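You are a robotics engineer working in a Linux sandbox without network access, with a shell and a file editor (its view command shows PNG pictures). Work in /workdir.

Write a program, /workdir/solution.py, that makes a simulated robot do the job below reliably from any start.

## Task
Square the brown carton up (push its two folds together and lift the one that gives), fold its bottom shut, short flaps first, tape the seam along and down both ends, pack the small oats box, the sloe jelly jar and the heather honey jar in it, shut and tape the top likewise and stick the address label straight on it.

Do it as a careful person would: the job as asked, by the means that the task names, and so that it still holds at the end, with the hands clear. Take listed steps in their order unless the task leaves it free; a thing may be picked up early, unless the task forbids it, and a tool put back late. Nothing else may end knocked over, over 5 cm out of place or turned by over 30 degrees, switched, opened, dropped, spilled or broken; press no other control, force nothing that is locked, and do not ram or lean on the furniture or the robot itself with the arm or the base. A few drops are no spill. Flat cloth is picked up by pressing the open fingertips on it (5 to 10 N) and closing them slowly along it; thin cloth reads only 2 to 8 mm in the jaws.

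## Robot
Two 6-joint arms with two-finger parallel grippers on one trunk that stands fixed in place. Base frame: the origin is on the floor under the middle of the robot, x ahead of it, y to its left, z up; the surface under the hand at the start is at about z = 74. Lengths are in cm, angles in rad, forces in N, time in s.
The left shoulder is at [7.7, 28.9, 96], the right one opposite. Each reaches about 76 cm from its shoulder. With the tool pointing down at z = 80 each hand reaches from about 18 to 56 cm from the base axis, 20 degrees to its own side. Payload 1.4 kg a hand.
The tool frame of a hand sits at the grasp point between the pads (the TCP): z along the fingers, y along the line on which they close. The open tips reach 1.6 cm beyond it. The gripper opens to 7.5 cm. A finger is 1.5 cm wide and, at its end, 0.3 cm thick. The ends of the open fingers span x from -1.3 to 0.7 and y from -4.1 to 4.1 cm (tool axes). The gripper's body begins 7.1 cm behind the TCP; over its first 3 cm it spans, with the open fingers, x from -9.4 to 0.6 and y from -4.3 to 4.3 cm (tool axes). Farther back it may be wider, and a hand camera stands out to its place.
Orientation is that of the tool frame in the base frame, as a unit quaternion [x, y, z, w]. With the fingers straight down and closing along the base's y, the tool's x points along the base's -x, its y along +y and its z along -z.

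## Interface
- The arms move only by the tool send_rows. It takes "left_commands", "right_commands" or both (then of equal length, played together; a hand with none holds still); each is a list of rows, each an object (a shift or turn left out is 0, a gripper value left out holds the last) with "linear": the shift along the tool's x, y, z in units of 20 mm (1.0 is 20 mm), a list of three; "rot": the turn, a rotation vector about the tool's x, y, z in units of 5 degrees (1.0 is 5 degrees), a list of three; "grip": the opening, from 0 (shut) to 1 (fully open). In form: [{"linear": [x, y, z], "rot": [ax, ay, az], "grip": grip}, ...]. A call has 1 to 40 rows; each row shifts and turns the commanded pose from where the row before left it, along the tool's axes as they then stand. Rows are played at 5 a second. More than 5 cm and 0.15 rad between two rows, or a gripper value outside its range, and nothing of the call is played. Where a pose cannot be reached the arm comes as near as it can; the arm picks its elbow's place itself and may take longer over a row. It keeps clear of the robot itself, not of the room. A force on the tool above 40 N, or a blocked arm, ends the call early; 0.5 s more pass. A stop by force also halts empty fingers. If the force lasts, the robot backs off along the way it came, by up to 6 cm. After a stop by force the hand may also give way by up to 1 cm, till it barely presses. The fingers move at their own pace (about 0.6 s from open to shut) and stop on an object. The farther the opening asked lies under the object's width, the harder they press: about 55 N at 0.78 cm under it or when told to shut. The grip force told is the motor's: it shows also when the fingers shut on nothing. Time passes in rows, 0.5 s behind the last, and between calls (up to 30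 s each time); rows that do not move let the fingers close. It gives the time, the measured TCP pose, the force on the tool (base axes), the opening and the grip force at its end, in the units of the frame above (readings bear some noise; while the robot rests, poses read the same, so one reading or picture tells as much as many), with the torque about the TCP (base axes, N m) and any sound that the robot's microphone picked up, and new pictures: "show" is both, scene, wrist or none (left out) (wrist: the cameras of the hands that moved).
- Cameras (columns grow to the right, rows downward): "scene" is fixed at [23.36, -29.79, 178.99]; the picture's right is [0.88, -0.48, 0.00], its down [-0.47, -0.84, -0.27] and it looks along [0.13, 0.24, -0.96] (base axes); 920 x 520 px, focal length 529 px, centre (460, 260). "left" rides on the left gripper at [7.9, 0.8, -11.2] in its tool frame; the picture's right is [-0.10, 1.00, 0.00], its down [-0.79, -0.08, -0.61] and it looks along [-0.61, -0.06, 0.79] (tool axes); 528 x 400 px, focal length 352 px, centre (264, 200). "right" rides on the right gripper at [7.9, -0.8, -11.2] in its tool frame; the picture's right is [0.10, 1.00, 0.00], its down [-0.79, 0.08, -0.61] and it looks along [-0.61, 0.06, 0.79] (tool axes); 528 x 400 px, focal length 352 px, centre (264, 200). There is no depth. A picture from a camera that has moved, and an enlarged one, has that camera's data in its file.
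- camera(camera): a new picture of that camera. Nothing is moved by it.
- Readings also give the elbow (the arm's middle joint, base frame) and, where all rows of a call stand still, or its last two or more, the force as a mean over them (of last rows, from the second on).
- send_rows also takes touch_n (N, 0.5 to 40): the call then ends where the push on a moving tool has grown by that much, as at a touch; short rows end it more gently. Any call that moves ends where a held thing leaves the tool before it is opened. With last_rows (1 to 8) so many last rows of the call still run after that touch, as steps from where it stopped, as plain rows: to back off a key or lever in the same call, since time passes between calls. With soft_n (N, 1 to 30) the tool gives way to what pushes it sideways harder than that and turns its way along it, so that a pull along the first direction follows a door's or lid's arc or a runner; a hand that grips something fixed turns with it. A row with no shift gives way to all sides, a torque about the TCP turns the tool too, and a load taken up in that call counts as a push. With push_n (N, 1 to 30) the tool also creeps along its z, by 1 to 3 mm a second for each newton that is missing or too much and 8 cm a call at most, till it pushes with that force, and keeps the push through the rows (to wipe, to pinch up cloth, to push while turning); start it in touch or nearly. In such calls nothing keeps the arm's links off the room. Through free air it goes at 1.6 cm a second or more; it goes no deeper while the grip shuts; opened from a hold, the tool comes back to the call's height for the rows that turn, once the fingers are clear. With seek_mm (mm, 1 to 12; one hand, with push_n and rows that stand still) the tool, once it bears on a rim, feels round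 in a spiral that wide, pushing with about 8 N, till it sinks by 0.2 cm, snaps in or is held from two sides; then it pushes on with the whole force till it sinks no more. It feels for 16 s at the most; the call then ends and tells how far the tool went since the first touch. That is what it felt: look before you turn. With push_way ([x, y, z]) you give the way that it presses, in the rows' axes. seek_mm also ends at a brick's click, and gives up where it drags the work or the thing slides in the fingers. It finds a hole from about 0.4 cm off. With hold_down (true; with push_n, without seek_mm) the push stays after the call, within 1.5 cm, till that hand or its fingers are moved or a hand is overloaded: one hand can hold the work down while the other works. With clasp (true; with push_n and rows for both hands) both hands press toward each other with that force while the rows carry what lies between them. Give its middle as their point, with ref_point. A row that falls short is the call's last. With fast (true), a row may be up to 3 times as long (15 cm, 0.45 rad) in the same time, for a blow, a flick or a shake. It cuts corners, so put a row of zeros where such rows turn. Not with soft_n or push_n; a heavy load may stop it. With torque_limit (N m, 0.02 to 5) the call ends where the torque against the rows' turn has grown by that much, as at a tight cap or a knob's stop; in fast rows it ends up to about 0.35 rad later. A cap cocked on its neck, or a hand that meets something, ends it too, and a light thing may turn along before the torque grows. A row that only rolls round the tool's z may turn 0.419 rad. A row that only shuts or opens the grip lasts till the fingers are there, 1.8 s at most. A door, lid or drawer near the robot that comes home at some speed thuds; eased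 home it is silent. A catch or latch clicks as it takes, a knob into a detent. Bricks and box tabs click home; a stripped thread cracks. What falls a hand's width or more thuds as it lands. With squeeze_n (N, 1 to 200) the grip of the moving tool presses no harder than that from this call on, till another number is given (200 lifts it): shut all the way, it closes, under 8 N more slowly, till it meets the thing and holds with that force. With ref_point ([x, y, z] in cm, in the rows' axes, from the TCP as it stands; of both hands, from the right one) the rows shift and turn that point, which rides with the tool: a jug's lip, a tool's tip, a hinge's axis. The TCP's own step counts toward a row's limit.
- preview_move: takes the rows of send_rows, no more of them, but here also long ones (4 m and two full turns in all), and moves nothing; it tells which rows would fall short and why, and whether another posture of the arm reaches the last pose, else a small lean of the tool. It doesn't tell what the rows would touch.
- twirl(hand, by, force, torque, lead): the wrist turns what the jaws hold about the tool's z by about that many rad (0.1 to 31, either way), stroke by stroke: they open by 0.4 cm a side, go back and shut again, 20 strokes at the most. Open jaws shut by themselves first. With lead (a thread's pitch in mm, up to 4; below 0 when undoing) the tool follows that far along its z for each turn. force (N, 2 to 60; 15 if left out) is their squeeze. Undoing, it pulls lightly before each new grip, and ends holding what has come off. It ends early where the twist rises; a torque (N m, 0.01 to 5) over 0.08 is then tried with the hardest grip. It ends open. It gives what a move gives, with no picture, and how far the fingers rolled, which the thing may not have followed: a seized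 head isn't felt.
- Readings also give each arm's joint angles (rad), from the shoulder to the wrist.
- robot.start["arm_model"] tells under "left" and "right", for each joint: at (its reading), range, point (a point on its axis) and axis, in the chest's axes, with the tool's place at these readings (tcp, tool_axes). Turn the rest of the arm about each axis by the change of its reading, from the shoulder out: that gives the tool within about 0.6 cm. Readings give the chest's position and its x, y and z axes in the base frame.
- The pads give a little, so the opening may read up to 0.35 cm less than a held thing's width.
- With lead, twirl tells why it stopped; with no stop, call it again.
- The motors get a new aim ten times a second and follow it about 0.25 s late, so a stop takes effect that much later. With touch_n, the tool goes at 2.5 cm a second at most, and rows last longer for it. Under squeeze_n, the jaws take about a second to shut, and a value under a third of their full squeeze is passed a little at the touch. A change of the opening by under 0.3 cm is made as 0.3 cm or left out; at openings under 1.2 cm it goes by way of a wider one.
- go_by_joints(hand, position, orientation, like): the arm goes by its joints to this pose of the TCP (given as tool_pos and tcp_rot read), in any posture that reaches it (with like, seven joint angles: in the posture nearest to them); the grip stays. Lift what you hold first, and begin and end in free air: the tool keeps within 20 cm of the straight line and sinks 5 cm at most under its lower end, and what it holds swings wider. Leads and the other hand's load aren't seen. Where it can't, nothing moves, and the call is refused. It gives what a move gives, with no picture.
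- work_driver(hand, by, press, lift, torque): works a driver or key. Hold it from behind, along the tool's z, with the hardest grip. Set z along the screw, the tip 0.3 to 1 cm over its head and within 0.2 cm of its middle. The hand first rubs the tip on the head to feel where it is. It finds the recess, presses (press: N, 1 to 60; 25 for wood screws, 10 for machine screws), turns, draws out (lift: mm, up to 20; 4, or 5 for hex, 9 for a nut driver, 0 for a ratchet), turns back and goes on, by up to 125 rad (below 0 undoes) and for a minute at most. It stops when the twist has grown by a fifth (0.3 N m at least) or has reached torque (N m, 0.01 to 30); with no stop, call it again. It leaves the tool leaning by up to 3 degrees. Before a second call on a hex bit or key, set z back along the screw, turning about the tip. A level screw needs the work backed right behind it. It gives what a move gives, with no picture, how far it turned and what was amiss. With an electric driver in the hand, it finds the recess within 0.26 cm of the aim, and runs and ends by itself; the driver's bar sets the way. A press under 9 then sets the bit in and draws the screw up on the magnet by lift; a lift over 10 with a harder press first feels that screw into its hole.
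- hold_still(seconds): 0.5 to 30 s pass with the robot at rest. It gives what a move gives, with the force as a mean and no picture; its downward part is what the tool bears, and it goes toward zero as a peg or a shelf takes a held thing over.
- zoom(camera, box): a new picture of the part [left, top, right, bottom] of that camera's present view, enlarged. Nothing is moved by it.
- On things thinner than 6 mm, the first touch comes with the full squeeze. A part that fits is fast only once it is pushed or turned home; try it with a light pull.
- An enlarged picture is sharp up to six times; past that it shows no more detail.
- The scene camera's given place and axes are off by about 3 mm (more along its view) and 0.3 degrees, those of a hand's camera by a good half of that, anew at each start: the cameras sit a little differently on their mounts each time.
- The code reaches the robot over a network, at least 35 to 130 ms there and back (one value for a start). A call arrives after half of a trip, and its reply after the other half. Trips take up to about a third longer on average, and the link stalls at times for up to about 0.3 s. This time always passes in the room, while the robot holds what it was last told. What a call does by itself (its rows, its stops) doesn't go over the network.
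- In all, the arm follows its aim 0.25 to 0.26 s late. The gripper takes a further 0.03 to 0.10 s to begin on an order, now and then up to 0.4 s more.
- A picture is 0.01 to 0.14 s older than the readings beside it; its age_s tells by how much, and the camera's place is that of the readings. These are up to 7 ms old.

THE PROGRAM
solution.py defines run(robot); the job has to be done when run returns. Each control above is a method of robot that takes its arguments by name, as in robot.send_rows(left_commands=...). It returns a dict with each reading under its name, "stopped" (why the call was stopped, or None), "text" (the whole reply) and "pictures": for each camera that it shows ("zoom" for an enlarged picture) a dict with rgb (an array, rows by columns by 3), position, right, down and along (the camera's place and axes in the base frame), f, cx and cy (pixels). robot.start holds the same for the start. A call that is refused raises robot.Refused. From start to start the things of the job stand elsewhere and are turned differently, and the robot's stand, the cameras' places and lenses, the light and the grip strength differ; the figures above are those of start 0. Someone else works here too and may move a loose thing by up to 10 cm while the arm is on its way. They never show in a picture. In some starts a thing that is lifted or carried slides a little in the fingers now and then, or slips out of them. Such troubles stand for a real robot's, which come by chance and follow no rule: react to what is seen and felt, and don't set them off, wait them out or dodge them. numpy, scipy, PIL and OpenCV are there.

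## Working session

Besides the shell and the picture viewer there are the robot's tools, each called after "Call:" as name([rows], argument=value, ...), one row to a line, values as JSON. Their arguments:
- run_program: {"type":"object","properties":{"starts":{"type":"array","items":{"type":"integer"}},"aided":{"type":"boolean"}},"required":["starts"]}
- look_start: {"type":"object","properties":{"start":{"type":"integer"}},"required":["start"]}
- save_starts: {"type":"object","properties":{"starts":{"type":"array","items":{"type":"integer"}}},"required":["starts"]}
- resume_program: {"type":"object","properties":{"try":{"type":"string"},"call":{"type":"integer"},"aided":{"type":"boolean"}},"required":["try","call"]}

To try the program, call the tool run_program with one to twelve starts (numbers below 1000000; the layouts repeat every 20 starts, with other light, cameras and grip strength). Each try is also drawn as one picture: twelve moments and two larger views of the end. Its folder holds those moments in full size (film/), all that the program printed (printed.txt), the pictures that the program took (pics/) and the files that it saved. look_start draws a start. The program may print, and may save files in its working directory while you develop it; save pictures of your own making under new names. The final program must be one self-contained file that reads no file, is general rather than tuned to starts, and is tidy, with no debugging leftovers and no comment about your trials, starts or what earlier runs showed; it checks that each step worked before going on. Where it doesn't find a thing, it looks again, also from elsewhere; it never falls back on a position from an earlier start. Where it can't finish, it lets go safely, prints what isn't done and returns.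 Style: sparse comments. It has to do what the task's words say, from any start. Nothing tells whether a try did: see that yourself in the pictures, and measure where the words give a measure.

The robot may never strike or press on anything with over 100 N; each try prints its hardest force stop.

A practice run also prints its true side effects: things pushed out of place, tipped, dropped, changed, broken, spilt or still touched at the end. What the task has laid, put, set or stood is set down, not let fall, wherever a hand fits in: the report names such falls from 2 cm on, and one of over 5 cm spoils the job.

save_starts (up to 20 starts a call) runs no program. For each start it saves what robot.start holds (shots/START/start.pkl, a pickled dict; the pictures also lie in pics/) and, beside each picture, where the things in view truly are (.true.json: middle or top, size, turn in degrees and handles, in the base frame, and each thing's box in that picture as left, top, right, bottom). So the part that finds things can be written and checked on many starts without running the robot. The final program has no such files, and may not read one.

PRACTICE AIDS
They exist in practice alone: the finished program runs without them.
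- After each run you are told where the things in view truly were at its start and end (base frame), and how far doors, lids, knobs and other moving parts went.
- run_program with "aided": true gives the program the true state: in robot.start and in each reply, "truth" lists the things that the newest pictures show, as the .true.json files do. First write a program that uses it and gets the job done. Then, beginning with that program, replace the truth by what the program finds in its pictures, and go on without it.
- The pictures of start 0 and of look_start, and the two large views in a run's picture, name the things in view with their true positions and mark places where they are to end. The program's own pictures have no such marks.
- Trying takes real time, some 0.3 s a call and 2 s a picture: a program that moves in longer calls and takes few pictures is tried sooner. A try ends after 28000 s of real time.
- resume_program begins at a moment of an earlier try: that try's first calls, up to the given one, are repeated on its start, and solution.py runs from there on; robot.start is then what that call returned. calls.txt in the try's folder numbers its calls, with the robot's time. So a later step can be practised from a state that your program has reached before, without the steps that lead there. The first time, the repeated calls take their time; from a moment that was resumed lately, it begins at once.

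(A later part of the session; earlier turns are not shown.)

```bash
            variants = [(abs(d) / 10, [at(h, s, along + d * SIDE[h], lean, 1) for s in np.linspace(0, 1, 5)]) for d in (0, 3, -3)]
            paths[h] = pick(h, variants, self.around())[1][1]
        self.approach(**{h: backed(p[0], 0, 4) for h, p in paths.items()}, grips=SHUT)
        self.move(**{h: [backed(p[0], 0, 1), pushing(h, p[0], -6 * Z)] for h, p in paths.items()}, speed=8)
        pull = {h: 2.5 * (p[-1] - p[0])[:3, 3] / max(2, gap(p[0], p[-1])[0]) for h, p in paths.items()}
        self.move(**{h: [pushing(h, T, pull[h] - 6 * Z) for T in p] for h, p in paths.items()}, speed=7)
        self.move(**{h: [pushing(h, self.at(h), -2 * Z), ease(h, backed(self.at(h), 0, 5))] for h in SIDE}, speed=8)
        self.carton = goal
        self.park()
        self.look(loose=3.0, bend=0.01)

    def push_open(self):
        """The left fingertips stop one fold; the corner of the right ones pushes into the notch of the other and lifts it."""
        flat = self.carton
        A, C, e, n = folds(flat)
        (_, (_, left)), (_, (_, right)) = opening_hands(flat, self.around())
        L, R = left[0], right[0]
        self.approach(left=backed(L, 0, 5), right=backed(R, 0, 5), grips=SHUT)
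        self.move(left=[backed(L, 0, 0.8), pushing("left", L, -5 * Z)], right=[backed(R, 0, 0.8), pushing("right", R, -4 * Z)], speed=8)
        L = self.at("left")
        print('   table at', apply(L, TIP)[2], apply(self.at('right'), TIP)[2])  #D
        self.go("right", pushing("right", pose(-5 * e) @ self.at("right"), -3 * Z - 2 * e), speed=5)
        self.move(left=pushing("left", L, 6 * e - 6 * Z), right=pushing("right", self.at("right"), -6 * e - 3 * Z), speed=6)
        L, low = self.at("left"), self.at("right")
        span = lambda: np.linalg.norm(apply(self.at("right"), TIP) - apply(self.at("left"), TIP))

        def press(steps, speed):
            line = lambda a: unit(2 * LONG * e + 2 * SHORT * (e * math.cos(rad(a)) + Z * math.sin(rad(a))))
            self.move(left=[pushing("left", L, F * e - 6 * Z) for a, F in steps], speed=speed,
                      right=[pushing("right", swung(R, e, a), -F * line(a)) for a, F in steps])
        for height in (0.65, 0.9, 0.45):
            self.move(left=pushing("left", L, -6 * Z), right=pose(1.5 * e + height * Z) @ low, speed=6)
            self.settle("right", pose(0.8 * e + height * Z) @ low, tries=3, within=0.1)
            self.move(left=pushing("left", L, 6 * e - 6 * Z), right=pushing("right", pose(-0.8 * e) @ self.aim["right"], -6 * e), speed=6)
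            R, before = self.at("right"), span()
            press([(6, 11), (10, 21), (18, 14), (28, 9), (42, 6)], 7)
            print('   open', height, apply(R,TIP)-apply(low,TIP), round(before, 1), round(before-span(), 1))  #D
            if span() < before - 1.2:
                press([(68, 4), (90, 3), (108, 3)], 8)
                break
            press([(20, 8), (3, 5)], 8)
        P = self.at("right")
        self.move(left=[backed(L, 1, 1.5), backed(L, 5, 4)], right=[ease("right", pose(d * e + up * Z) @ P) for d, up in ((7, 2.5), (15, 3))], speed=10)
        front = apply(L, TIP) + (LONG + 0.5) * e
        self.carton = lying(front, azimuth(e), rad(42))
        self.park()
        self.look(*(lying(front, azimuth(e), rad(a)) for a in (42, 20, 2, 65)), shear=0.2, bend=0.02)

    def stand_up(self, goal, foot):
        before = self.carton
        room, (_, _, (reach, scoop, openings, lift)) = raising_hand(before, goal, foot, self.around())
        print('   stand room', round(room, 1))  #D
        self.approach(right=reach[0], grips={"right": OPENING})
        self.go("right", [reach[1], scoop[0]], speed=8)
        path = [blend(A, B, s) for A, B in zip(scoop, scoop[1:]) for s in (0.25, 0.5, 0.75, 1)]
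        self.play({"right": path}, {"right": np.interp(np.arange(1, 17) / 4, range(5), openings)})
        self.jaws("right", 0, squeeze_n=25)
        show(self, 'pinch', ('right',))  #D
        self.go("right", [ease("right", T) for T in lift], speed=8)
        self.carton = goal
        self.let_go("right", 5)
        self.park("right")

    def let_go(self, hand, opening=3.0):
        self.jaws(hand, opening)
        self.go(hand, ease(hand, backed(self.aim[hand], 4.5)), speed=10)
''')
sub('s_open.py',("def folds(flat):",'FACING, STILTS, UPRIGHT = rad(-77), 12.6, 5.45\nSHUT = dict.fromkeys(SIDE, 0)\n\n\ndef folds(flat):'))

# ---- flaps
f=open('s_flaps.py').read()
a=f.index('    def let_go'); b=f.index('    def pinch(')
f=f[:a]+f[b:]
f=re.sub(r'\n +print\(a, carton.*','',f)
f=re.sub(r'\n +show\(self.*','',f)
f=re.sub(r'\n +c=steps\[0\]\[2\]; print.*',"\n        print('   finger', hand, round(best[1], 1))  #D",f)
f=f.replace("; print(v[0]","\n#X").replace("; print('   flare'","\n#X").replace("; print('   spread'","\n#X"); f=re.sub(r'\n#X.*','',f)
f=re.sub(r"; show\(self.*",'',f).replace("                if k == 5: print('   lag',lag,end=''); self.look()\n","                if k == 5: print('   lag', {h: round(v, 1) for h, v in lag.items()})  #D\n").replace('; self.look()','')
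f=re.sub(r"(?m)^( +)(.*); (print\(.*)$",r"\1\2\n\1\3  #D",f)
f=re.sub(r"    room,v = (pick.*)\n    return room,v",r"    return \1",f)
open('s_flaps.py','w').write(f)
sub('s_flaps.py',("12.6","STILTS"),('{"left": 0, "right": 0}','SHUT'),
("        self.travel(**{h: ease(h, backed(way[0][0], 0, 4)) for h, way in ways.items()}, grips=SHUT)","        self.approach(**{h: ease(h, backed(way[0][0], 0, 4)) for h, way in ways.items()}, grips=SHUT)"),
("        self.travel(**{h: ease(h, backed(way[0], 4.5)) for h","        self.approach(**{h: ease(h, backed(way[0], 4.5)) for h"),
("[up(way[3]), up(way[2]), way[2]] for h, way in holds.items()}, speed=10)","[up(way[3]), up(way[2]), way[2]] for h, way in holds.items()}, speed=10)\n        self.carton = spot"),
("        self.travel(**{hand: ease(hand, backed(T, 4.5))}, grips={hand: 4.5})","        self.approach(**{hand: ease(hand, backed(T, 4.5))}, grips={hand: 4.5})"),
("**{holder: held} if holder else {}, speed=15)","**{holder: held} if holder else {}, speed=15)\n        self.carton = carton.but(**{h: rad(min(88, 0.6 * (last - 11))) for h, last in most.items()})"),
("else 0}, speed=8)\n","else 0}, speed=8)\n        self.carton = carton.but(**dict.fromkeys(HINGE, math.pi / 2))\n"),
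("print('   hold', room, shut[:3,0])","print('   hold', round(room, 1))"),("print('   back', room)","print('   back', round(room, 1))"),("print('   front', room)","print('   front', round(room, 1))"),("print('   shear', room)","print('   shear', np.round(room, 1))"))
E
cat > s_carry.py <<'E'


# ---------------------------------------------------------------- carrying things

GOODS = {"oats": vec(9, 5, 3.6), "sloe": vec(5.2, 5.2, 6.2), "honey": vec(5.2, 5.2, 6.2)}
ROLLER, WHEEL, WEIGHT = vec(22.9, -3.35, 2.9), 1.25, vec(11, 1, 2.9)
GRIP = pose((4.5, 0, 2.0), axes(vec(math.sin(rad(18)), 0, -math.cos(rad(18))), x=X))
GUN = vec((-4.5, 0, 2.9, 1.7), (-1.5, 0, 2.9, 1.7), (12.8, 2.6, 2.9, 3.0),
          *[(12.8 + 3.3 * math.cos(a), 2.6 + 3.3 * math.sin(a), w, 2.1) for a in np.radians(np.arange(0, 360, 45)) for w in (1.7, 4.1)],
          *[(u, v, w, 1.3) for u, v in ((23.2, -3.35), (20.5, -1.5), (18, -2.5)) for w in (1.2, 4.6)])
OATS, POT = vec(*[(x, y, 1.8, 2.0) for x in (-2.9, 0, 2.9) for y in (-0.8, 0.8)]), vec((0, 0, 2.2, 2.7), (0, 0, 4.0, 2.7))
# The balls that a thing fills, its width in the jaws, the squeeze, its weight and where that acts.
LOADS = {"oats": (OATS, 5.0, 15, 1.5, 1.8 * Z), "sloe": (POT, 4.9, 25, 1.5, 3 * Z), "honey": (POT, 4.9, 25, 1.5, 3 * Z), "gun": (GUN, 2.4, 200, 5.0, WEIGHT)}


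def holding(name, tilt, roll=0):
    """The tool's pose in the frame of one of the goods."""
    return tip((0, 0, GOODS[name][2] - 2.3), turn(X, rad(roll)) @ turn(Y, rad(tilt)) @ DOWN, vec(-0.5, 0, 1.4))


def turns_of(name):
    return [pose(R=turn(Z, rad(k))) for k in {"oats": (0, 180), "gun": (0,)}.get(name, range(0, 360, 15))]


class Carrier(Folder):
    def grasp(self, hand, name, x, holds, blocks):
        """Of (cost, hold) pairs, the best for the thing at x: its room, its turn about the thing and the hold."""
        variants = []
        for (cost, hold), spin in itertools.product(holds, turns_of(name)):
            T = on_table(x) @ spin @ hold
            variants.append((cost + abs(solve(hand, T)[0][5]) / 4, [T, backed(T, 3.5, 1.5)], spin, hold))
        room, (_, _, spin, hold) = pick(hand, variants, blocks, opening=OPENING if name in GOODS else 6.0)
        return room, spin, hold

    def bear(self, hand, name, hold):
        cloud, _, _, weight, centre = LOADS[name]
        self.held[hand] = name, hold
        self.load[hand], self.weight[hand] = np.column_stack([apply(inv(hold), cloud[:, :3]), cloud[:, 3]]), [(weight * Z, apply(inv(hold), centre))]

    def unload(self, hand):
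        self.held[hand], self.load[hand], self.weight[hand] = None, (), ()

    def take(self, hand, name, holds, true_hold=None):
        """Picks a thing up. A `true_hold` is what the shutting jaws turn it to."""
        _, width, squeeze, _, _ = LOADS[name]
        for _ in range(4):
            before = self.places[name]
            room, spin, hold = self.grasp(hand, name, before, holds, self.around(name) + self.carton.blocks())
            print('   take', name, round(room, 1))  #D
            self.travel(**{hand: ease(hand, backed(on_table(before) @ spin @ hold, 4, 3))}, grips={hand: OPENING})
            self.find(name, hand)
            x = self.places[name]
            x[2] = before[2] + (wrap(x[2] - before[2], math.pi if name == "oats" else 2 * math.pi) if len(turns_of(name)) < 3 else 0)
            if math.dist(x[:2], before[:2]) < 2 and abs(x[2] - before[2]) < 0.2:
                break
        else:
            raise Amiss(f"the {name} does not lie still")
        T = on_table(x) @ spin @ hold
        self.go(hand, ease(hand, backed(T, 3.5, 1.5)), speed=10)
        self.settle(hand, ease(hand, backed(T, 3.5, 1.5)), tries=1)
        self.go(hand, pose(T[:3, 3] - backed(T, 3.2, 1.3)[:3, 3]) @ self.aim[hand], speed=8)
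        self.settle(hand, T)
        self.jaws(hand, 0, squeeze_n=squeeze)
        show(self, 'gripped', (hand,))  #D
        if abs(self.width(hand) - width) > 0.8:
            raise Amiss(f"the {name} is not in the jaws")
        self.taken = self.at(hand)
        self.bear(hand, name, hold if true_hold is None else true_hold)
        del self.things[name], self.places[name]
        self.go(hand, [self.bearing(hand, T), self.bearing(hand, ease(hand, backed(T, 0, 5)))], speed=8)

    def check_hold(self, hand):
        """Sees how the thing sits in the jaws now."""
        name, hold = self.held[hand]
        layer, parts = LOOKS[name][:2]
        view, tool = self.view(hand), self.at(hand)
        slid = lambda x: pose(x[:3], Rotation.from_rotvec(x[3:]).as_matrix()) @ inv(hold)
        x, doubt, share = fit([view], lambda x: [(tool @ slid(x) @ frame, size) for frame, size in parts], np.zeros(6),
                              (1, 0.2, 1, 0.02, 0.15 if name == "gun" else 0.08, 0.02), layer, (2, 1.2, 0.7, 0.4))
        print('   in hand', name, x[:3], np.degrees(x[3:]).round(1), round(share, 2))  #D
        if share > 0.3:
            self.bear(hand, name, inv(slid(x)))
        return self.held[hand][1]

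    def put(self, hand, x):
        """Sets what the hand holds down on the table."""
        name, hold = self.held[hand]
        self.travel(**{hand: ease(hand, backed(on_table(x) @ hold, 0, 7))})
        T = ease(hand, on_table(x) @ self.check_hold(hand))
        self.go(hand, self.bearing(hand, backed(T, 0, 1.5)), speed=7)
        self.settle(hand, backed(T, 0, 1.5), tries=1)
        self.shift(hand, -1.8 * Z, speed=4)
        self.go(hand, backed(T, 0, -0.3), speed=4)
        self.jaws(hand, min(OPENING, self.width(hand) + 3))
        self.unload(hand)
        self.note(name, vec(*x))
        self.go(hand, ease(hand, backed(T, 4, 3)), speed=10)
        self.find(name, hand)
E
cat > s_pack.py <<'E'


# ---------------------------------------------------------------- packing

BERTHS = {"oats": (2.0, 4.0), "sloe": (5.8, -2.5), "honey": (-0.3, -2.5)}
FLOOR = -4.5


def stowing(carton, name, blocks):
    """For each hold that gets the thing to its berth: its cost, and the berth with the lean that keeps the hand off the flaps."""
    (a, b), found = BERTHS[name], []
    for tilt in (0, -8, -16, -24, -32):
        variants, hold = [], holding(name, tilt)
        for more in (0, 3, -3):
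            lean = rad(3.6 * b + more)
            berth = carton.T @ pose((a, b, FLOOR + GOODS[name][1] / 2 * abs(math.sin(lean))), turn(X, lean))
            variants.append((abs(more) / 20, [berth @ pose(d * Z) @ hold for d in (0, 3, 6)], berth))
        room, (cost, _, berth) = pick("left", variants, blocks + carton.blocks(), opening=6.0)
        found.append((abs(tilt) / 60 + cost + 2 - room, hold, berth))
    return [f for f in found if f[0] < min(f[0] for f in found) + 0.7]


class Packer(Turner):
    def in_way(self, name, x, swept, carton):
        """By how much a thing at x lacks room: from the carton's way, or for the hand that is to pack it."""
        lack = 1.5 - clearance(swept, [block(*part) for part in lay(x, LOOKS[name][3])])
        if lack > 0:
            return lack
        holds = [(cost, hold) for cost, hold, _ in self.holds[name]]
        return 1.0 - self.grasp("left", name, x, holds, self.around(name) + carton.blocks())[0]

    def make_room(self, flat):
        """Sets goods aside that are in the way of the work, or where they could not be packed from."""
        carton = standing(self.dock, FACING, UPRIGHT).but(left=-0.5, right=-0.5)
        self.holds = {name: stowing(carton, name, self.fixed()) for name in GOODS}
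        swept = [flat.but(blend(self.carton.T, flat.T, s)).cloud() for s in (0.3, 0.65, 1)] if flat is not self.carton else []
        swept += [balls("left", T)[:-LINKS] for T in opening_hands(flat, self.fixed())[0][1][1]]
        swept += [vec((*p, TABLE + 4, 15)) for p in (self.bench, self.dock, (self.bench + flat.wall("front")[0][:2]) / 2)]
        swept = np.vstack(swept)
        for name in sorted(GOODS, key=lambda name: -self.places[name][1]):
            x = self.places[name]
            if self.in_way(name, x, swept, carton) <= 0:
                continue
            holds = [(abs(tilt) / 40 + abs(roll) / 10, holding(name, tilt, roll)) for tilt in (0, -16, 16, -32, 30, -45) for roll in (0, 8, -8, 15, -15)]
            places = [vec(*p) for p in itertools.product(np.arange(max(22, self.edge + 5), 62, 2.5), np.arange(5, self.end - 4, 2.5))]
            room, spin, hold = self.grasp("left", name, x, holds, self.around(name) + self.carton.blocks())
            for p in sorted(places, key=lambda p: math.dist(p, x[:2]) + math.dist(p, (34, 24))):
                if clearance(vec((*p, TABLE + 3, 7.0)), self.around(name) + self.carton.blocks()) < 0:
                    continue
                room, spin, _ = self.grasp("left", name, (*p, 0), [(0, hold)], self.around(name))
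                turns = [vec(*p, k) for k in np.radians(np.arange(-180, 180, 20))]
                room, (_, _, goal) = pick("left", [(abs(solve("left", on_table(t) @ hold)[0][5]), [on_table(t) @ hold], t) for t in turns], self.around(name), opening=OPENING)
                if room > 1 and self.in_way(name, goal, swept, carton) <= 0:
                    print('   move', name, x, goal)  #D
                    self.take("left", name, [(0, hold)])
                    self.put("left", goal)
                    break
            else: print('   ! no place for', name)  #D

    def stow(self, name):
        options = stowing(self.carton, name, self.around(name))
        self.take("left", name, [(cost, hold) for cost, hold, _ in options])
        carton, (cost, hold, berth) = self.carton, next(o for o in options if o[1] is self.held["left"][1])
        way = lambda berth, hold: [ease("left", berth @ pose(d * Z) @ hold, inv(hold)[:3, 3]) for d in (18.5, 14, 10, 6, 3, 0)]
        self.travel(left=way(berth, hold)[0])
        hold = self.check_hold("left")
        self.look(hands=["right"], loose=1.0)
        print('   stow', name, round(cost, 1))  #D
        way = way(self.carton.T @ inv(carton.T) @ berth, hold)
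        self.go("left", [self.bearing("left", W) for W in way[:-1]], speed=8)
        self.settle("left", way[-2])
        self.go("left", backed(way[-1] @ inv(way[-2]) @ self.aim["left"], 0, -0.7), speed=5)
        short = self.at("left")[2, 3] - way[-1][2, 3]
        print('   short of the floor', round(short, 2))  #D
        self.jaws("left", self.width("left") + 1.3)
        self.unload("left")
        self.go("left", way[-2:0:-1], speed=10)
        if short > 1.5:
            raise Failed(f"the {name} did not go down into the carton")
E
python3 - <<'E'
exec(open('/workdir/dev/ed.py').read())
cut('s_pack.py','                room, spin, _ = self.grasp("left", name, (*p, 0)','                turns = [vec','')
cut('s_tape.py','ROLLER, WHEEL','def gun_at','')
cut('s_tape.py','class Taper','\n\n# ------','''class Taper(Carrier):
    def wielding(self, gun, force=0 * Z):
        hold = self.held["right"][1]
        roller = apply(inv(hold), ROLLER)
        return self.bearing("right", ease("right", gun @ hold, roller), (force, roller))

    def take_gun(self):
        """Where the wrist can't turn as far as the handle lies, the jaws turn the gun the rest of the way."""
        about = lambda k: pose(GRIP[:3, 3], turn(Z, rad(k)) @ GRIP[:3, :3])
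        self.take("right", "gun", [(abs(k) / 12, about(k)) for k in range(0, 29, 4)], GRIP)
        self.cradle = self.taken @ inv(GRIP)

    def put_gun(self):
        self.put("right", (*self.cradle[:2, 3], azimuth(self.cradle[:3, 0])))

    def roll(self, *steps):
        """Takes the roller through (along, up, slope, force along, force up) steps."""
        c = self.carton
        self.go("right", [self.wielding(gun_at(c.o + a * c.a + u * c.u + self.aside * c.b, -c.a, slope), fa * c.a + fu * c.u) for a, u, slope, fa, fu in steps], speed=4)
        roller = apply(inv(c.T) @ self.at("right") @ inv(self.held["right"][1]), ROLLER)
        self.aside = np.clip(self.aside - 0.6 * roller[1], -1.5, 1.5)
        self.report_gun(roller)  #D
        return roller

    def stroke(self):
        """Tapes up the right end and along the seam, while the left hand holds the carton till the tape does."""
        c, top, end = self.carton, HINGE["front"] + BOARD + WHEEL, LONG + BOARD + WHEEL
        low, self.aside = top - WHEEL - 5.8, 0.0
        self.travel(right=ease("right", gun_at(c.o + (end + 6) * c.a + low * c.u, -c.a, -8) @ self.held["right"][1]))
        self.check_hold("right")
        self.carton = self.glance(loose=1.0, bend=0.02) or c
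        self.roll((end + 2, low, -8, 0, 0))
        self.roll((end, low, -8, -5, 0), (end, top - 1.5, -8, -5, 0.5))
        self.roll((end, top + 0.35, -8, -1.5, 0.5), (end - 1.3, top + 0.35, -6, -1, -0.5), (10, top, -3, -1, -5), (4, top, 5, -1, -6))
        self.lift_off("left")
        self.park("left")
        self.roll((-8, top, 5, -0.3, -6))
        self.roll((-8, top + 4, 3, 0, 0), (-8, top + 12, 0, 0, 0))

    def taped(self):
        """Whether tape lies down the right end and along the top."""
        c, top = self.carton, HINGE["front"] + BOARD
        views, found = self.views_of(c.o + 5 * c.a, 36), []
        for normal, places in ((c.a, [(LONG + BOARD, top - d) for d in (1, 2, 3)]), (c.u, [(a, top) for a in range(-5, 10, 2)])):
            for a, u in places:
                points = c.o + a * c.a + u * c.u + np.outer((-1.2, 1.2, -5, 5), c.b)
                steps = []
                for view in views:
                    uv, facing = project(view.pic, points), unit(view.eye - points[0]) @ normal
                    if facing > 0.25 and view.clear(uv, (points - view.eye) @ view.pic["along"]).all():
                        steps.append(view.read("warm", uv) @ (0.5, 0.5, -0.5, -0.5))
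                found.append(max(steps, default=np.nan))
        print('   tape', np.round(found, 1))  #D
        return np.sum(np.less(found[:3], 0.12)) < 2 and np.sum(np.less(found[3:], 0.12)) < 2
''')
sub('s_tape.py',("class Turner(Taper):","class Turner(Taper):"),("; print('   tumble', room, *[self.carton.T[:3,:3].T@w[0][:3,k] for w in ways.values() for k in (2,0)])","\n        print('   tumble', round(room, 1))  #D"),
("; show(self,'clasp'); self.look()",""),("; show(self,'turned'); self.look(after)",""),("; print('   spin', room)","\n        print('   spin', round(deg(by)), round(room, 1))  #D"),('{"left": 0, "right": 0}','SHUT'),
("        self.travel(**{h: off(h","        self.approach(**{h: off(h"),("        self.travel(**{h: ease(h, pose(4 * Z","        self.approach(**{h: ease(h, pose(4 * Z"),
("speed=7)\n        self.look(after)","speed=7)\n        self.carton = after\n        self.park()"),("pivot = vec(0, -5.2, -2.0)","pivot = vec(0, -5.2, -1.6)"),
("speed=10)\n        self.look(after)","speed=10)\n        self.look(after, loose=3.0, bend=0.02)"))
sub('job.py',("self.things, self.carton = {}, None","self.things, self.carton, self.held = {}, None, dict.fromkeys(SIDE)"))
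sub('s_flaps.py',("        self.held = shut\n",""))
E
cat > s_label.py <<'E'


# ---------------------------------------------------------------- the label

LABEL, NIP, DROOP = vec(11.4, 7.6, 0.02), 1.5, rad(42)


def nipping(p, way):
    return tip(p, axes(way * math.cos(rad(30)) - Z * math.sin(rad(30)), x=np.cross(way, Z)))


class Labeller(Packer):
    def take_label(self):
        def grasp(x):
            way = heading(x[2])
            return nipping(apply(on_table(x), (NIP - LABEL[0] / 2, 0, 7.5)), way), way
        for _ in range(4):
            before = self.places["label"]
            T, way = grasp(before)
            near = pose(Z - 4 * way) @ T
            self.travel(left=ease("left", backed(near, 0, 3)), grips={"left": 5.0})
            self.go("left", near, speed=8)
            self.settle("left", near, tries=1)
            self.find("label", "left")
            if np.abs((self.places["label"] - before) * (1, 1, 10)).max() < 2:
                break
            self.rise(5, ["left"])
        T, way = grasp(self.places["label"])
        self.go("left", pose(-2.5 * way) @ T, grip=3.0, speed=5)
        self.settle("left", pose(-2.5 * way) @ T)
        self.shift("left", 2.5 * way, speed=4)
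        self.jaws("left", 0, squeeze_n=20)
        show(self, 'nipped', ('left',))  #D
        T = self.at("left")
        self.go("left", [ease("left", pose(up * Z - back * way) @ T) for back, up in ((1, 1.5), (3, 3), (6, 5), (10, 8))], speed=4)

    def label_in_hand(self, way):
        """How far the label reaches beyond the fingertips, how far it lies aside and how it is turned; None if it isn't there."""
        view, p = self.view("left"), apply(self.at("left"), TIP)
        shape = lambda x: [(pose(p + x[3] * Z, turn(Z, azimuth(way)) @ turn(Y, x[4]) @ turn(Z, x[2])) @ pose((x[0] - LABEL[0] / 2, x[1], 0)), LABEL)]
        x, doubt, share = fit([view], shape, (LABEL[0] - NIP, 0, 0, 0, DROOP), (0.7, 1, 0.15, 0.3, 0.2), "white", (2, 1.2, 0.7, 0.4))
        print('   label in hand', x, round(share, 2), doubt)  #D
        return x[:3] if share > 0.25 else None

    def lay_label(self):
        """The far end goes down first; a right fingertip holds it while the left hand draws off."""
        c, top = self.carton, HINGE["front"] + BOARD
        at = lambda a, up, b=0.0: c.o + a * c.a + (b - 3.6) * c.b + (top + up) * Z
        reach, aside, skew = LABEL[0] - NIP, 0.0, 0.0

        def arc(angle):
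            way = turn(Z, -skew) @ c.a
            return ease("left", nipping(at(LABEL[0] / 2 - reach * math.cos(rad(angle)), reach * math.sin(rad(angle)) + 0.4, -aside), way))
        self.travel(left=ease("left", backed(arc(45), 0, 4)))
        self.settle("left", ease("left", backed(arc(45), 0, 4)), tries=1)
        seen = self.label_in_hand(level(self.at("left")[:3, 2])[0])
        if seen is None:
            raise Amiss("the label is not in the fingers")
        reach, aside, skew = seen
        c = self.look(hands=["right"], loose=1.0, bend=0.01)
        for angle in (52, 42, 32, 20, 10, 0):
            self.go("left", arc(angle) @ inv(self.at("left")) @ self.aim["left"], speed=4)
        R = leaning(c, "right", 25)
        dab = lambda a, b, up, force=0: pushing("right", touching(at(a, up, b), R, -Z), -force * Z)
        self.travel(right=dab(3.5, 0, 4), grips={"right": 0})
        self.go("right", [dab(3.5, 0, 0.5), dab(3.5, 0, 0, 6), dab(3.5, 0, 1.5), dab(0.5, 0, 1.5), dab(0.5, 0, 0, 6)], speed=5)
        self.go("left", backed(self.aim["left"], 0, 0.5), grip=1.3, rest=3)
        self.go("left", [pose(up * Z - back * c.a) @ self.aim["left"] for back, up in ((4, 0), (9, 4))], speed=4)
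        self.park("left")
        way = [dab(0.5, 0, 1.5)]
        for a, b in ((-2, 0), (-4.6, -2.4), (-4.6, 2.4), (0, 2.4), (0, -2.4), (4.6, -2.4), (4.6, 2.4)):
            way += [dab(a, b, 1.8), dab(a, b, 0, 6), dab(a, b, 1.8)]
        self.go("right", way + [dab(4.6, 2.4, 5)], speed=7)
        self.park("right")

    def label_on_top(self):
        """The label's place on the carton's top and its turn from the seam, or None."""
        c = self.look(bend=0.01)
        shape = lambda x: [(c.T @ pose((x[0], x[1], HINGE["front"] + BOARD), turn(Z, x[2])), LABEL)]
        x, _, share = fit(self.views, shape, (0, -3.6, 0), (3, 3, 0.3), "white")
        print('   label on top', x, round(share, 2))  #D
        return x if share > 0.35 else None
E
cat > s_job.py <<'E'


# ---------------------------------------------------------------- the job

def half_turned(carton):
    across = lambda flaps: {name: flaps[ACROSS[name]] for name in HINGE}
    return Carton(carton.T @ pose(R=turn(Z, math.pi)), carton.angle, across(carton.flaps), across(carton.lower))


class Job(Labeller):
    def attempt(self, step, *given, tries=4):
        """Does a step till it tells that it has worked."""
        for _ in range(tries):
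            print(f'== {step.__name__} {given} t{self.last["time"]:.0f}')  #D
            try:
                if step(*given):
                    return
                reason = "it did not work"
            except Amiss as error:
                reason = str(error)
                print('   AMISS', reason[:100])  #D
                self.recover()
        raise Failed(reason)

    def recover(self):
        """Frees the hands and takes them back, to see how things stand."""
        for _ in range(3):
            try:
                for hand in SIDE:
                    if self.held[hand] and self.width(hand) < LOADS[self.held[hand][0]][1] - 1:
                        name, hold = self.held[hand]
                        lost = self.at(hand) @ inv(hold)
                        self.unload(hand)
                        self.note(name, vec(*lost[:2, 3], azimuth(lost[:3, 0])))
                free = [h for h in SIDE if not self.held[h]]
                if free:
                    self.play({h: [self.at(h)] * 2 for h in free}, {h: min(OPENING, self.width(h) + 1.5) for h in free})
                self.rise(5)
                for hand in set(SIDE) - set(free):
                    self.put(hand, self.homes[self.held[hand][0]])
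                return self.park()
            except Amiss:
                continue

    def prepare(self):
        self.look(bend=0.01)
        self.bench, self.dock = self.site(38, -13), self.site(33, -10)
        print('   sites', self.bench, self.dock, self.edge, self.end)  #D
        self.make_room(self.flat_spot(self.fixed()))
        return True

    def open_up(self):
        self.look(shear=0.1, bend=0.02)
        for _ in range(2):
            place = self.carton.angle < 0.35 and self.flat_spot(self.around())
            if place and place is not self.carton:
                self.drag(place)
        if self.carton.angle < 0.35:
            self.push_open()
        return self.carton.angle > 0.35

    def raise_tube(self):
        self.park("left")
        before = self.look(shear=0.1, bend=0.05)
        goal = standing(self.bench, FACING, STILTS, before.angle)
        self.stand_up(goal, STILTS)
        return self.look(goal, before, loose=3.0, shear=0.15).u[2] > 0.9

    def square(self):
        self.look(shear=0.15)
        self.shear(standing(self.bench, FACING, STILTS))
        self.let_go("right")
        self.park("right")
        return abs(self.look(hands=["right"], shear=0.15).angle - math.pi / 2) < 0.2

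    def shut_short(self):
        """On the bottom one hand holds the light carton while the other folds; the goods weigh it down for the top."""
        if self.width("left") > 0.8 or clearance(self.cloud("left")[:2], self.carton.blocks()) > 1.5:
            self.look()
            self.pinch("left", "front", -6 if self.packed else -8.8)
        self.spread()
        if self.packed:
            self.let_go("left")
            self.look()
            self.rake({"left": 165, "right": 112})
        else:
            self.park("right")
            self.look(hands=[])
            self.rake({"right": 165})
            self.let_go("left")
            self.park()
            self.look(bend=0.3)
            self.pinch("right", "front", 8)
            self.rake({"left": 165})
            self.let_go("right")
        self.park()
        self.look(bend=0.3)
        return True

    def shut_long(self):
        self.fold_long()
        self.lift_off("left")
        self.hold_shut(-7)
        self.lift_off("right")
        self.tape()
        return self.taped()

    def tape(self):
        self.take_gun()
        self.stroke()
        self.put_gun()
        self.park("right")
        self.look(bend=0.05)

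    def swing_to(self, yaw, place):
        """Turns the carton on the table, stroke by stroke."""
        left = wrap(yaw - azimuth(self.carton.a) - 0.5) + 0.5
        for _ in range(7):
            if abs(left) < 0.15 and math.dist(self.carton.o[:2], place) < 4:
                return
            before = azimuth(self.carton.a)
            self.spin(place, left / math.ceil(abs(left) / 1.15))
            left -= wrap(azimuth(self.carton.a) - before)
        raise Amiss("the carton does not turn")

    def turn_round(self):
        self.look(bend=0.05)
        self.swing_to(FACING + math.pi, self.bench)
        self.carton = half_turned(self.carton)
        return True

    def tape_other_end(self):
        self.park()
        self.look(bend=0.05)
        self.hold_shut(-7)
        self.tape()
        return self.taped()

    def lay_over(self):
        before = self.look(bend=0.02)
        self.tumble(self.bench)
        c = self.look(self.carton, before, bend=0.02)
        if c.u[2] > 0.5:
            return False
        self.carton = Carton(lying(c.o, azimuth(c.a), math.pi / 2).T, lower=c.flaps)
        return True

    def set_upright(self):
        before = self.look(bend=0.1)
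        goal = before.but(standing(self.dock, FACING, UPRIGHT).T)
        self.stand_up(goal, UPRIGHT)
        return self.look(goal, before, loose=3.0).u[2] > 0.9

    def widen(self):
        self.look()
        self.flare()
        self.carton = self.carton.but(left=-0.45, right=-0.45)
        self.park()
        return max(self.look(bend=0.25).flaps[h] for h in SIDE) < -0.1

    def pack(self, name):
        self.stow(name)
        self.packed.append(name)
        return True

    def label(self):
        self.park()
        self.look(bend=0.01)
        self.take_label()
        self.lay_label()
        x = self.label_on_top()
        if x is None or abs(x[2]) > 0.2:
            raise Failed("it does not lie straight on the top")
        return True

    def look_round(self):
        self.survey()
        self.homes, self.packed = dict(self.places), []
        return True

    def steps(self):
        end = lambda which: [(f"fold the {which}'s short flaps", self.shut_short), (f"fold and tape the {which}'s long flaps", self.shut_long),
                             ("turn the carton round", self.turn_round), (f"tape the {which} down its other end", self.tape_other_end)]
        return [("find the things", self.look_round), ("make room", self.prepare), ("open the carton", self.open_up), ("stand it up", self.raise_tube),
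                ("square it", self.square), *end("bottom"), ("lay it on its side", self.lay_over), ("stand it on its bottom", self.set_upright),
                ("bend its flaps out", self.widen), *[(f"pack the {name}", self.pack, name) for name in GOODS], *end("top"), ("stick the label on", self.label)]
E
cat > s_main.py <<'E'


def run(robot):
    job = Job(robot)
    steps = job.steps()
    for k, (what, *step) in enumerate(steps):
        try:
            job.attempt(*step)
        except (Failed, robot.Refused) as error:
            print(f"Could not {what}: {error}.")
            print("Not done:", "; ".join(step[0] for step in steps[k:]))
            return job.recover()
    print("Done.")
E
python3 - <<'E'
d=open('/workdir/dev/dbg.py').read()
keep=lambda a,b:d[d.index(a):d.index(b)]
new='''

import pickle, os, builtins, traceback, time as _time
np.set_printoptions(precision=2, suppress=True, linewidth=200, legacy='1.25')
QUIET = False
def print(*a, **k):
    with open('log.txt','a') as f: builtins.print(*a, **k, file=f)
say = builtins.print
'''+keep('def show','_scene = {}').replace("    t = rig.last['text']\n","    return print('  ',s)\n    t = rig.last['text']\n")+keep('LOG = []','def view_pose').replace("if not QUIET: pickle.dump(LOG, open('log.pkl','wb'))","LOG[-1]['skew']=dict(SKEW); LOG[-1]['carton']=freeze(self.carton)")+keep('RESUME = None','def begin')+keep('def gun_true','def burdened')+keep('def carton_true','def spy').replace('''    print(f"   o{''','''    if 0: print(f"   o{''')+keep('def freeze','def true_things')+keep('def why','class Job')+'''
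def true_carton(truth, guess):
    class R: _truth = truth
    o,a,b,c,th,fl = carton_true(R)
    cands=[]
    for end,other,u in (('B','T',-c),('T','B',c)):
        for sa in (1,-1):
            bb=np.cross(u,sa*a); sb=np.sign(bb@b)
            names=dict(zip('lr',('left','right')[::sa])); names.update(zip('fk',('front','back')[::int(sb)]))
            cands.append(Carton(pose(o,np.column_stack([sa*a,bb,u])), th if sa*sb>0 else math.pi-th, {n:rad(fl.get(names_k+end,np.nan)) for n in HINGE for names_k in [[k for k,v in names.items() if v==n][0]]}, {n:rad(fl.get(k+other,np.nan)) for k,n in names.items()}))
    return min(cands,key=lambda k:gap(k.T,guess.T)[1])
def newest(n=3):
    return list({t['name']:t for l in LOG[-n:] if l['last']['time']==LOG[-1]['last']['time'] for t in l['truth']}.values())
def _report(self, c, shares, doubt):
    s=f"   look#{len(LOG)} {''.join((v.hand or 's')[0] for v in self.views)} {np.round(shares,2)} d{doubt:.2f}"
    T=newest()
    if c and sum(t['name'].startswith('brown carton') for t in T)>3:
        t=true_carton(T,c); F=lambda k:' '.join(f'{deg(v):.0f}' for v in k.flaps.values())
        s+=f" o{t.o.round(1)} yaw{deg(azimuth(t.a)):.0f} th{deg(t.angle):.0f} err{(c.o-t.o)[:2].round(1)} {deg(gap(c.T,t.T)[1]):.0f} th{deg(c.angle-t.angle):.0f} flaps {F(t)} / {F(c)}"
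        if max(abs(np.nan_to_num(v)-c.lower[k])*(v==v) for k,v in t.lower.items())>0.15: s+=' lower '+' '.join(f'{k[0]}{deg(v):.0f}' for k,v in t.lower.items())
    print(s)
NAMES={'label':'address label','sloe':'sloe jelly jar','honey':'heather honey jar','oats':'small oats box','gun':'red tape gun'}
def _thing(self, name, x, k):
    for t in newest():
        if t['name']==NAMES[name]:
            p=(t.get('handles') or [t['centre']])[0]
            print(f"   found {name} k{k} {spot.last:.2f} true{np.round(p,1)} yaw{t['yaw']} tilt{t['tilt']} err{(x[:2]-p[:2]).round(1)} {deg(wrap(x[2]-rad(t['yaw']+90*(name=='label')),math.pi))*(name not in('sloe','honey')):.0f}")
def _gun(self, roller):
    s=f"   roller {roller.round(1)}"
    if PEEK:
        self.picture('scene'); T=newest(1); g=[t for t in T if t['name']=='red tape gun']
        if g and sum(t['name'].startswith('brown carton') for t in T)>3:
            c=true_carton(T,self.carton); G=gun_true(g[0],self.at('right')@inv(self.held['right'][1]))
            s+=f" true {apply(inv(c.T)@G,ROLLER-2.9*Z).round(1)} carton {(inv(self.carton.T)@c.T)[:2,3].round(1)}"
    print(s)
PEEK=False
Job.report, Job.report_thing, Job.report_gun = _report, _thing, _gun
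def ck(job, k):
    mem={n:v for n,v in job.__dict__.items() if n not in ('robot','_truth','views')}
    pickle.dump({'n':job.robot.n,'k':k,'skew':dict(SKEW),'mem':freeze(mem)}, open(f'ck_{k}.pkl','wb'))
def drive(robot, until=99):
    job = Job(Counting(robot, RESUME['n'] if RESUME else 0)) if not RESUME else Job.__new__(Job)
    if RESUME:
        job.__dict__.update(thaw(RESUME['mem'])); job.robot=Counting(robot, RESUME['n']); SKEW.update(RESUME['skew']); job.scene['rgb']=np.zeros((520,920,3),np.uint8)
    steps, t0 = job.steps(), _time.time()
    try:
        for k in range(RESUME['k'] if RESUME else 0, min(until,len(steps))):
            ck(job,k); print(f'-- ck {k} call {job.robot.n} real {_time.time()-t0:.0f}')
            job.attempt(*steps[k][1:])
        k+=1; ck(job,k); say('reached', k)
    except Failed as e: say('FAILED', k, steps[k][0], e); print('FAILED',e)
    except Exception: say('CRASH', k, traceback.format_exc()[-700:])
    pickle.dump(LOG, open('log.pkl','wb'))
    return job
'''
open('/workdir/dev/dbg.py','w').write(new)
open('/workdir/dev/res.py','w').write('''import sys,glob,pickle,base64
run=glob.glob('/workdir/runs/%s*'%(sys.argv[1] if '_' in sys.argv[1] else '%03d_'%int(sys.argv[1])))[0]
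b=open(f'{run}/ck_{sys.argv[2]}.pkl','rb').read()
open('/workdir/dev/resume.py','w').write(f"import base64\\nRESUME = pickle.loads(base64.b64decode({base64.b64encode(b)!r}))\\n")
print(run.split('/')[-1], 'call', pickle.loads(b)['n'])
''')
E
cat build.sh; cat > b.sh <<'E'
# b.sh UNTIL [RUN CK]
cd /workdir/dev; [ -n "$2" ] && python3 res.py $2 $3
echo -e "\ndef run(robot):\n    global PEEK; PEEK=${PEEK:-False}\n    drive(robot, $1)" > main_dev.py
cat kin.py rig.py body.py job.py see.py s_look.py s_open.py s_flaps.py s_carry.py s_tape.py s_pack.py s_label.py s_job.py dbg.py $([ -n "$2" ] && echo resume.py) ${MAIN:-main_dev.py} > ../solution.py; python3 -m py_compile ../solution.py && echo built
E
PEEK=True ./b.sh 99; python3 -m pyflakes ../solution.py 2>&1 | head
```

```text
#!/bin/bash
# usage: build.sh part1.py part2.py ... -> ../solution.py
cd /workdir/dev
cat "$@" > ../solution.py
python3 -m py_compile ../solution.py && echo built
built
python3.13: No module named pyflakes
```

Call:
run_program(starts=[27], aided=true)

```text
start 27: the program ran to its end; ended at 240 s after 168 calls; force stops 0; side effects: none; picture: runs/090_start27/film.png
truly, at the start (base frame, cm): brown carton middle [38.3, -16.7, 74.2], turned -110.0 degrees; small oats box middle [46.3, 27.3, 75.8], turned 80.0 degrees; brown carton inside top [34.1, -15.2, 81.8], turned -110.0 degrees; sloe jelly jar middle [28.2, 15.1, 77.1], turned -118.0 degrees; heather honey jar middle [23.0, 27.1, 77.1], turned 69.0 degrees; address label middle [45.1, 9.6, 81.5], turned -124.0 degrees; brown carton left bottom flap middle [31.5, -10.5, 74.8], turned to 0.0 degrees (shut 90.0, open 0.0); brown carton front bottom flap middle [29.9, -13.7, 74.2], turned to 0.0 degrees (shut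 90.0, open 0.0); brown carton left wall middle [39.5, -13.4, 74.8], turned to 2.0 degrees (shut 90.0, open 0.0); brown carton back bottom flap middle [24.8, -27.8, 75.1], turned to 0.0 degrees (shut 90.0, open 0.0); brown carton left top flap middle [47.5, -16.3, 74.8], turned to 0.0 degrees (shut 90.0, open 0.0); brown carton back wall middle [33.2, -30.8, 75.1], turned to 178.0 degrees (shut 90.0, open 0.0); brown carton front top flap middle [46.6, -19.7, 74.2], turned to 0.0 degrees (shut 90.0, open 0.0); label feeder middle [47.3, 8.1, 77.7], turned -124.0 degrees; brown carton back top flap middle [41.6, -33.8, 75.1], turned to 0.0 degrees (shut 90.0, open 0.0)
truly, at the end (base frame, cm): brown carton middle [31.7, -11.9, 74.2], turned -86.0 degrees; small oats box middle [46.3, 27.3, 75.8], turned 80.0 degrees; brown carton inside top [27.3, -12.2, 81.8], turned -86.0 degrees; sloe jelly jar middle [31.4, 19.8, 77.1], turned -108.0 degrees; address label middle [45.3, 9.5, 81.5], turned -123.0 degrees; brown carton back bottom flap middle [23.9, -27.5, 75.1], turned to 0.0 degrees (shut 90.0, open 0.0); brown carton back wall middle [32.8, -26.9, 75.1], turned to 178.0 degrees (shut 90.0, open 0.0); brown carton front bottom flap middle [22.9, -12.6, 74.2], turned to 0.0 degrees (shut 90.0, open 0.0); brown carton left bottom flap middle [23.0, -9.0, 74.8], turned to 0.0 degrees (shut 90.0, open 0.0); brown carton back top flap middle [41.7, -26.2, 75.1], turned to 0.0 degrees (shut 90.0, open 0.0); brown carton left wall middle [31.5, -8.4, 74.8], turned to 2.0 degrees (shut 90.0, open 0.0); label feeder middle [47.5, 8.1, 77.7], turned -123.0 degrees; brown carton front top flap middle [40.6, -11.3, 74.2], turned to 0.0 degrees (shut 90.0, open 0.0); brown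 carton left top flap middle [39.9, -7.8, 74.8], turned to 0.0 degrees (shut 90.0, open 0.0); red tape gun middle [43.5, -52.5, 76.9], turned 24.0 degrees
truly, parts that move: brown carton left bottom flap turns from 90 (shut) to 0 (open) degrees: 0 at the start, 0 to 0 on the way, 0 at the end; brown carton front bottom flap turns from 90 (shut) to 0 (open) degrees: 0 at the start, 0 to 0 on the way, 0 at the end; brown carton left wall turns from 90 (shut) to 0 (open) degrees: 2 at the start, 2 to 2 on the way, 2 at the end; brown carton back bottom flap turns from 90 (shut) to 0 (open) degrees: 0 at the start, 0 to 0 on the way, 0 at the end; brown carton left top flap turns from 90 (shut) to 0 (open) degrees: 0 at the start, 0 to 0 on the way, 0 at the end; brown carton back wall turns from 90 (shut) to 0 (open) degrees: 178 at the start, 178 to 178 on the way, 178 at the end; brown carton front top flap turns from 90 (shut) to 0 (open) degrees: 0 at the start, 0 to 0 on the way, 0 at the end; brown carton back top flap turns from 90 (shut) to 0 (open) degrees: 0 at the start, 0 to 0 on the way, 0 at the end
FAILED 2 open the carton it did not work
```

```bash
cd /workdir/runs; cat $(ls -d */ | sort | tail -1)log.txt | cut -c1-210
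```

```text
-- ck 0 call 0 real 0
== look_round () t0
   calibrated 0.6900245 [ 0.3 -0.  -0.  -1.1  0.1  0.1] [-0.24 -0.26 -0.18] [ 0.1  0.2  0.3 -3.4  1.2  1.2] [-0.2   0.61  0.15]
-- ck 1 call 23 real 42
== prepare () t34
   look#19 slr [0.79] d0.10 o[ 35.7 -23.7  74.6] yaw-110 th2 err[-0.3 -0.1] 0 th0 flaps nan 0 0 -0 / 0 0 -0 0
   sites [ 38. -13.] [ 33. -10.] 18.5 45.0
   flat spot -0.2 [ 30.  -12.5] -72 False
   move sloe [27.8  14.81  0.  ] [31.   20.   -0.35]
   take sloe 2.0
   found sloe k0 0.68 true[28.2 15.1 77.1] yaw-118.0 tilt0 err[-0.1  0.3] -0
   [53.5] gripped | l [27.6 15.9 79. ] e[-0.  -0.1  0.1] r0.5 F[ 0 -1  0] w5.12
   in hand sloe [-0.28  0.01 -0.11] [ 0.   0.2 -0. ] 0.73
   found sloe k0 0.64 true[31.4 19.8 77.1] yaw-108.0 tilt0 err[-0.3  0.3] -0
-- ck 2 call 45 real 80
== open_up () t64
   look#26 sr [0.76] d0.12 o[ 35.7 -23.7  74.6] yaw-110 th2 err[-0.3 -0.1] 0 th0 flaps nan 0 0 -0 / 0 0 -0 0
   flat spot -0.2 [ 30.  -12.5] -72 False
   look#29 slr [0.78] d0.18 o[ 35.7 -23.8  74.6] yaw-110 th2 err[-0.3 -0.2] 0 th-0 flaps 0 0 0 -0 / -1 3 -0 0
   ! stop 79.3 out of reach ["left hand out of reach, approached as far as the arm can: row 10 (row 10: the arm would meet the robot's body; short by 0.6 cm and 0.052 rad)"]
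   ! stop 80.1 out of reach ["left hand out of reach, approached as far as the arm can: row 1 (row 1: the arm would meet the robot's body; short by 1.4 cm and 0.105 rad)"]
   ! stop 88.9 out of reach ["right hand out of reach, approached as far as the arm can: row 35 (row 35: the arm would meet the robot's body; short by 0.6 cm and 0.035 rad)"]
   ! stop 89.8 out of reach ["right hand out of reach, approached as far as the arm can: row 1 (row 1: the arm would meet the robot's body; short by 2.0 cm and 0.105 rad)"]
   AMISS a way was out of reach
   ! stop 92.0 out of reach ['left hand out of reach, approached as far as the arm can: row 3 (row 3: joint 4 at its end (1 is at the shoulder); short by 0.6 cm and 0.017 rad)']
   ! stop 93.7 out of reach ["right hand out of reach, approached as far as the arm can: row 3 (row 3: the arm would meet the robot's body; short by 0.6 cm and 0.035 rad)"]
   ! stop 94.5 out of reach ["right hand out of reach, approached as far as the arm can: row 1 (row 1: the arm would meet the robot's body; short by 1.3 cm and 0.087 rad)"]
   ! stop 98.3 out of reach ["right hand out of reach, approached as far as the arm can: row 3 (row 3: the arm would meet the robot's body; short by 1.2 cm and 0.07 rad)"]
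   ! stop 99.1 out of reach ["right hand out of reach, approached as far as the arm can: row 1 (row 1: the arm would meet the robot's body; short by 1.4 cm and 0.087 rad)"]
   ! stop 102.9 out of reach ["right hand out of reach, approached as far as the arm can: row 3 (row 3: the arm would meet the robot's body; short by 0.8 cm and 0.052 rad)"]
   ! stop 103.7 out of reach ["right hand out of reach, approached as far as the arm can: row 1 (row 1: the arm would meet the robot's body; short by 1.0 cm and 0.052 rad)"]
== open_up () t104
   look#32 slr [0.56] d0.08 o[ 32.9 -19.2  74.6] yaw-71 th2 err[-0.1  0. ] 1 th-1 flaps 0 0 0 -0 / 0 0 -0 0
   flat spot 1.3 [ 30.53 -12.08] -72 True
   flat spot 1.3 [ 30.53 -12.08] -72 True
   look#35 slr [0.69] d0.11 o[ 32.9 -19.2  74.6] yaw-71 th2 err[-0.5  0.2] 0 th0 flaps 0 0 0 -0 / 0 0 -0 0
   table at 73.8396611935329 74.35877531330274
   open 0.65 [-1.81  2.37  1.07] 37.3 7.0
   look#38 slr [0.36 0.51 0.49 0.34] d0.09 o[ 32.9 -19.6  74.6] yaw-80 th2 err[-0.4 -0.1] 0 th-2 flaps 0 0 0 nan / -0 0 0 0
== open_up () t136
   look#41 slr [0.5] d0.09 o[ 32.8 -19.6  74.6] yaw-80 th2 err[-0.4 -0.1] 0 th-2 flaps 0 0 0 nan / -0 0 0 0
   flat spot 0.5 [ 30.  -12.5] -72 False
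   look#44 slr [0.66] d0.12 o[ 32.8 -19.6  74.6] yaw-80 th2 err[-0.3 -0.4] 0 th-1 flaps 0 0 0 nan / 0 1 -0 0
   ! stop 146.4 out of reach ["left hand out of reach, approached as far as the arm can: row 3 (row 3: the arm would meet the robot's body; short by 0.3 cm and 0.035 rad)"]
   ! stop 147.2 out of reach ["left hand out of reach, approached as far as the arm can: row 1 (row 1: the arm would meet the robot's body; short by 1.4 cm and 0.052 rad)"]
   ! stop 155.1 out of reach ["right hand out of reach, approached as far as the arm can: row 31 (row 31: the arm would meet the robot's body; short by 1.7 cm and 0.087 rad)"]
   ! stop 156.0 out of reach ["right hand out of reach, approached as far as the arm can: row 1 (row 1: the arm would meet the robot's body; short by 1.6 cm and 0.087 rad)"]
   AMISS a way was out of reach
   ! stop 159.7 out of reach ["right hand out of reach, approached as far as the arm can: row 2 (row 2: the arm would meet the robot's body; short by 0.9 cm and 0.035 rad)"]
   ! stop 160.5 out of reach ["right hand out of reach, approached as far as the arm can: row 1 (row 1: the arm would meet the robot's body; short by 1.8 cm and 0.087 rad)"]
   ! stop 161.3 out of reach ["right hand out of reach, approached as far as the arm can: row 1 (row 1: the arm would meet the robot's body; short by 1.4 cm and 0.035 rad)"]
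   ! stop 164.2 out of reach ["right hand out of reach, approached as far as the arm can: row 3 (row 3: the arm would meet the robot's body; short by 1.7 cm and 0.087 rad)"]
   ! stop 165.0 out of reach ["right hand out of reach, approached as far as the arm can: row 1 (row 1: the arm would meet the robot's body; short by 1.4 cm and 0.07 rad)"]
   ! stop 166.3 out of reach ["right hand out of reach, approached as far as the arm can: row 1 (row 1: the arm would meet the robot's body; short by 0.3 cm and 0.017 rad)"]
   ! stop 169.2 out of reach ["right hand out of reach, approached as far as the arm can: row 3 (row 3: the arm would meet the robot's body; short by 0.7 cm and 0.035 rad)"]
   ! stop 170.0 out of reach ["right hand out of reach, approached as far as the arm can: row 1 (row 1: the arm would meet the robot's body; short by 1.1 cm and 0.07 rad)"]
== open_up () t170
   look#47 slr [0.58] d0.12 o[ 32.  -16.9  74.6] yaw-81 th2 err[-0.1 -0. ] 1 th-1 flaps 0 0 0 0 / -0 0 -0 0
   flat spot 0.5 [ 30. -10.] -72 False
   look#50 slr [0.59] d0.13 o[ 32.  -16.9  74.6] yaw-81 th2 err[-0.3 -0.3] 0 th-1 flaps 0 0 0 0 / -0 0 -0 0
   look#53 slr [0.54] d0.09 o[ 32.  -16.9  74.6] yaw-81 th2 err[-0.4 -0.2] 0 th-2 flaps 0 0 0 0 / 0 0 -0 0
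   flat spot 0.5 [ 30. -10.] -72 False
   look#56 slr [0.58] d0.13 o[ 32.  -16.9  74.6] yaw-81 th2 err[-0.3 -0.3] 0 th-1 flaps 0 0 0 0 / 0 1 -0 0
   look#59 slr [0.53] d0.09 o[ 32.  -16.9  74.6] yaw-81 th2 err[-0.4 -0.2] 0 th-2 flaps 0 0 0 0 / -0 0 -0 0
   look#62 slr [0.64] d0.18 o[ 32.  -16.9  74.6] yaw-81 th2 err[-0.4  0. ] 0 th-1 flaps 0 0 0 0 / -0 2 -0 0
   table at 73.72305239194368 74.34936063642004
   open 0.65 [-1.16  2.02  1.24] 36.2 8.5
   look#65 slr [0.35 0.38 0.38 0.36] d0.13 o[ 32.3 -19.4  74.6] yaw-86 th2 err[-0.8 -0.3] 2 th-2 flaps 0 0 0 nan / 0 0 0 0
   look#68 slr [0.35 0.38 0.37 0.36] d0.13 o[ 32.3 -19.4  74.6] yaw-86 th2 err[-0.8 -0.2] 2 th-2 flaps 0 0 0 nan / 0 0 0 0
   wide search 0.3696615 0.1505089872826518
   look#74 slr [0.38] d0.14 o[ 32.3 -19.4  74.6] yaw-86 th2 err[-1.8 -0.2] 3 th-2 flaps 0 0 0 nan / 0 -0 0 0
FAILED it did not work
```

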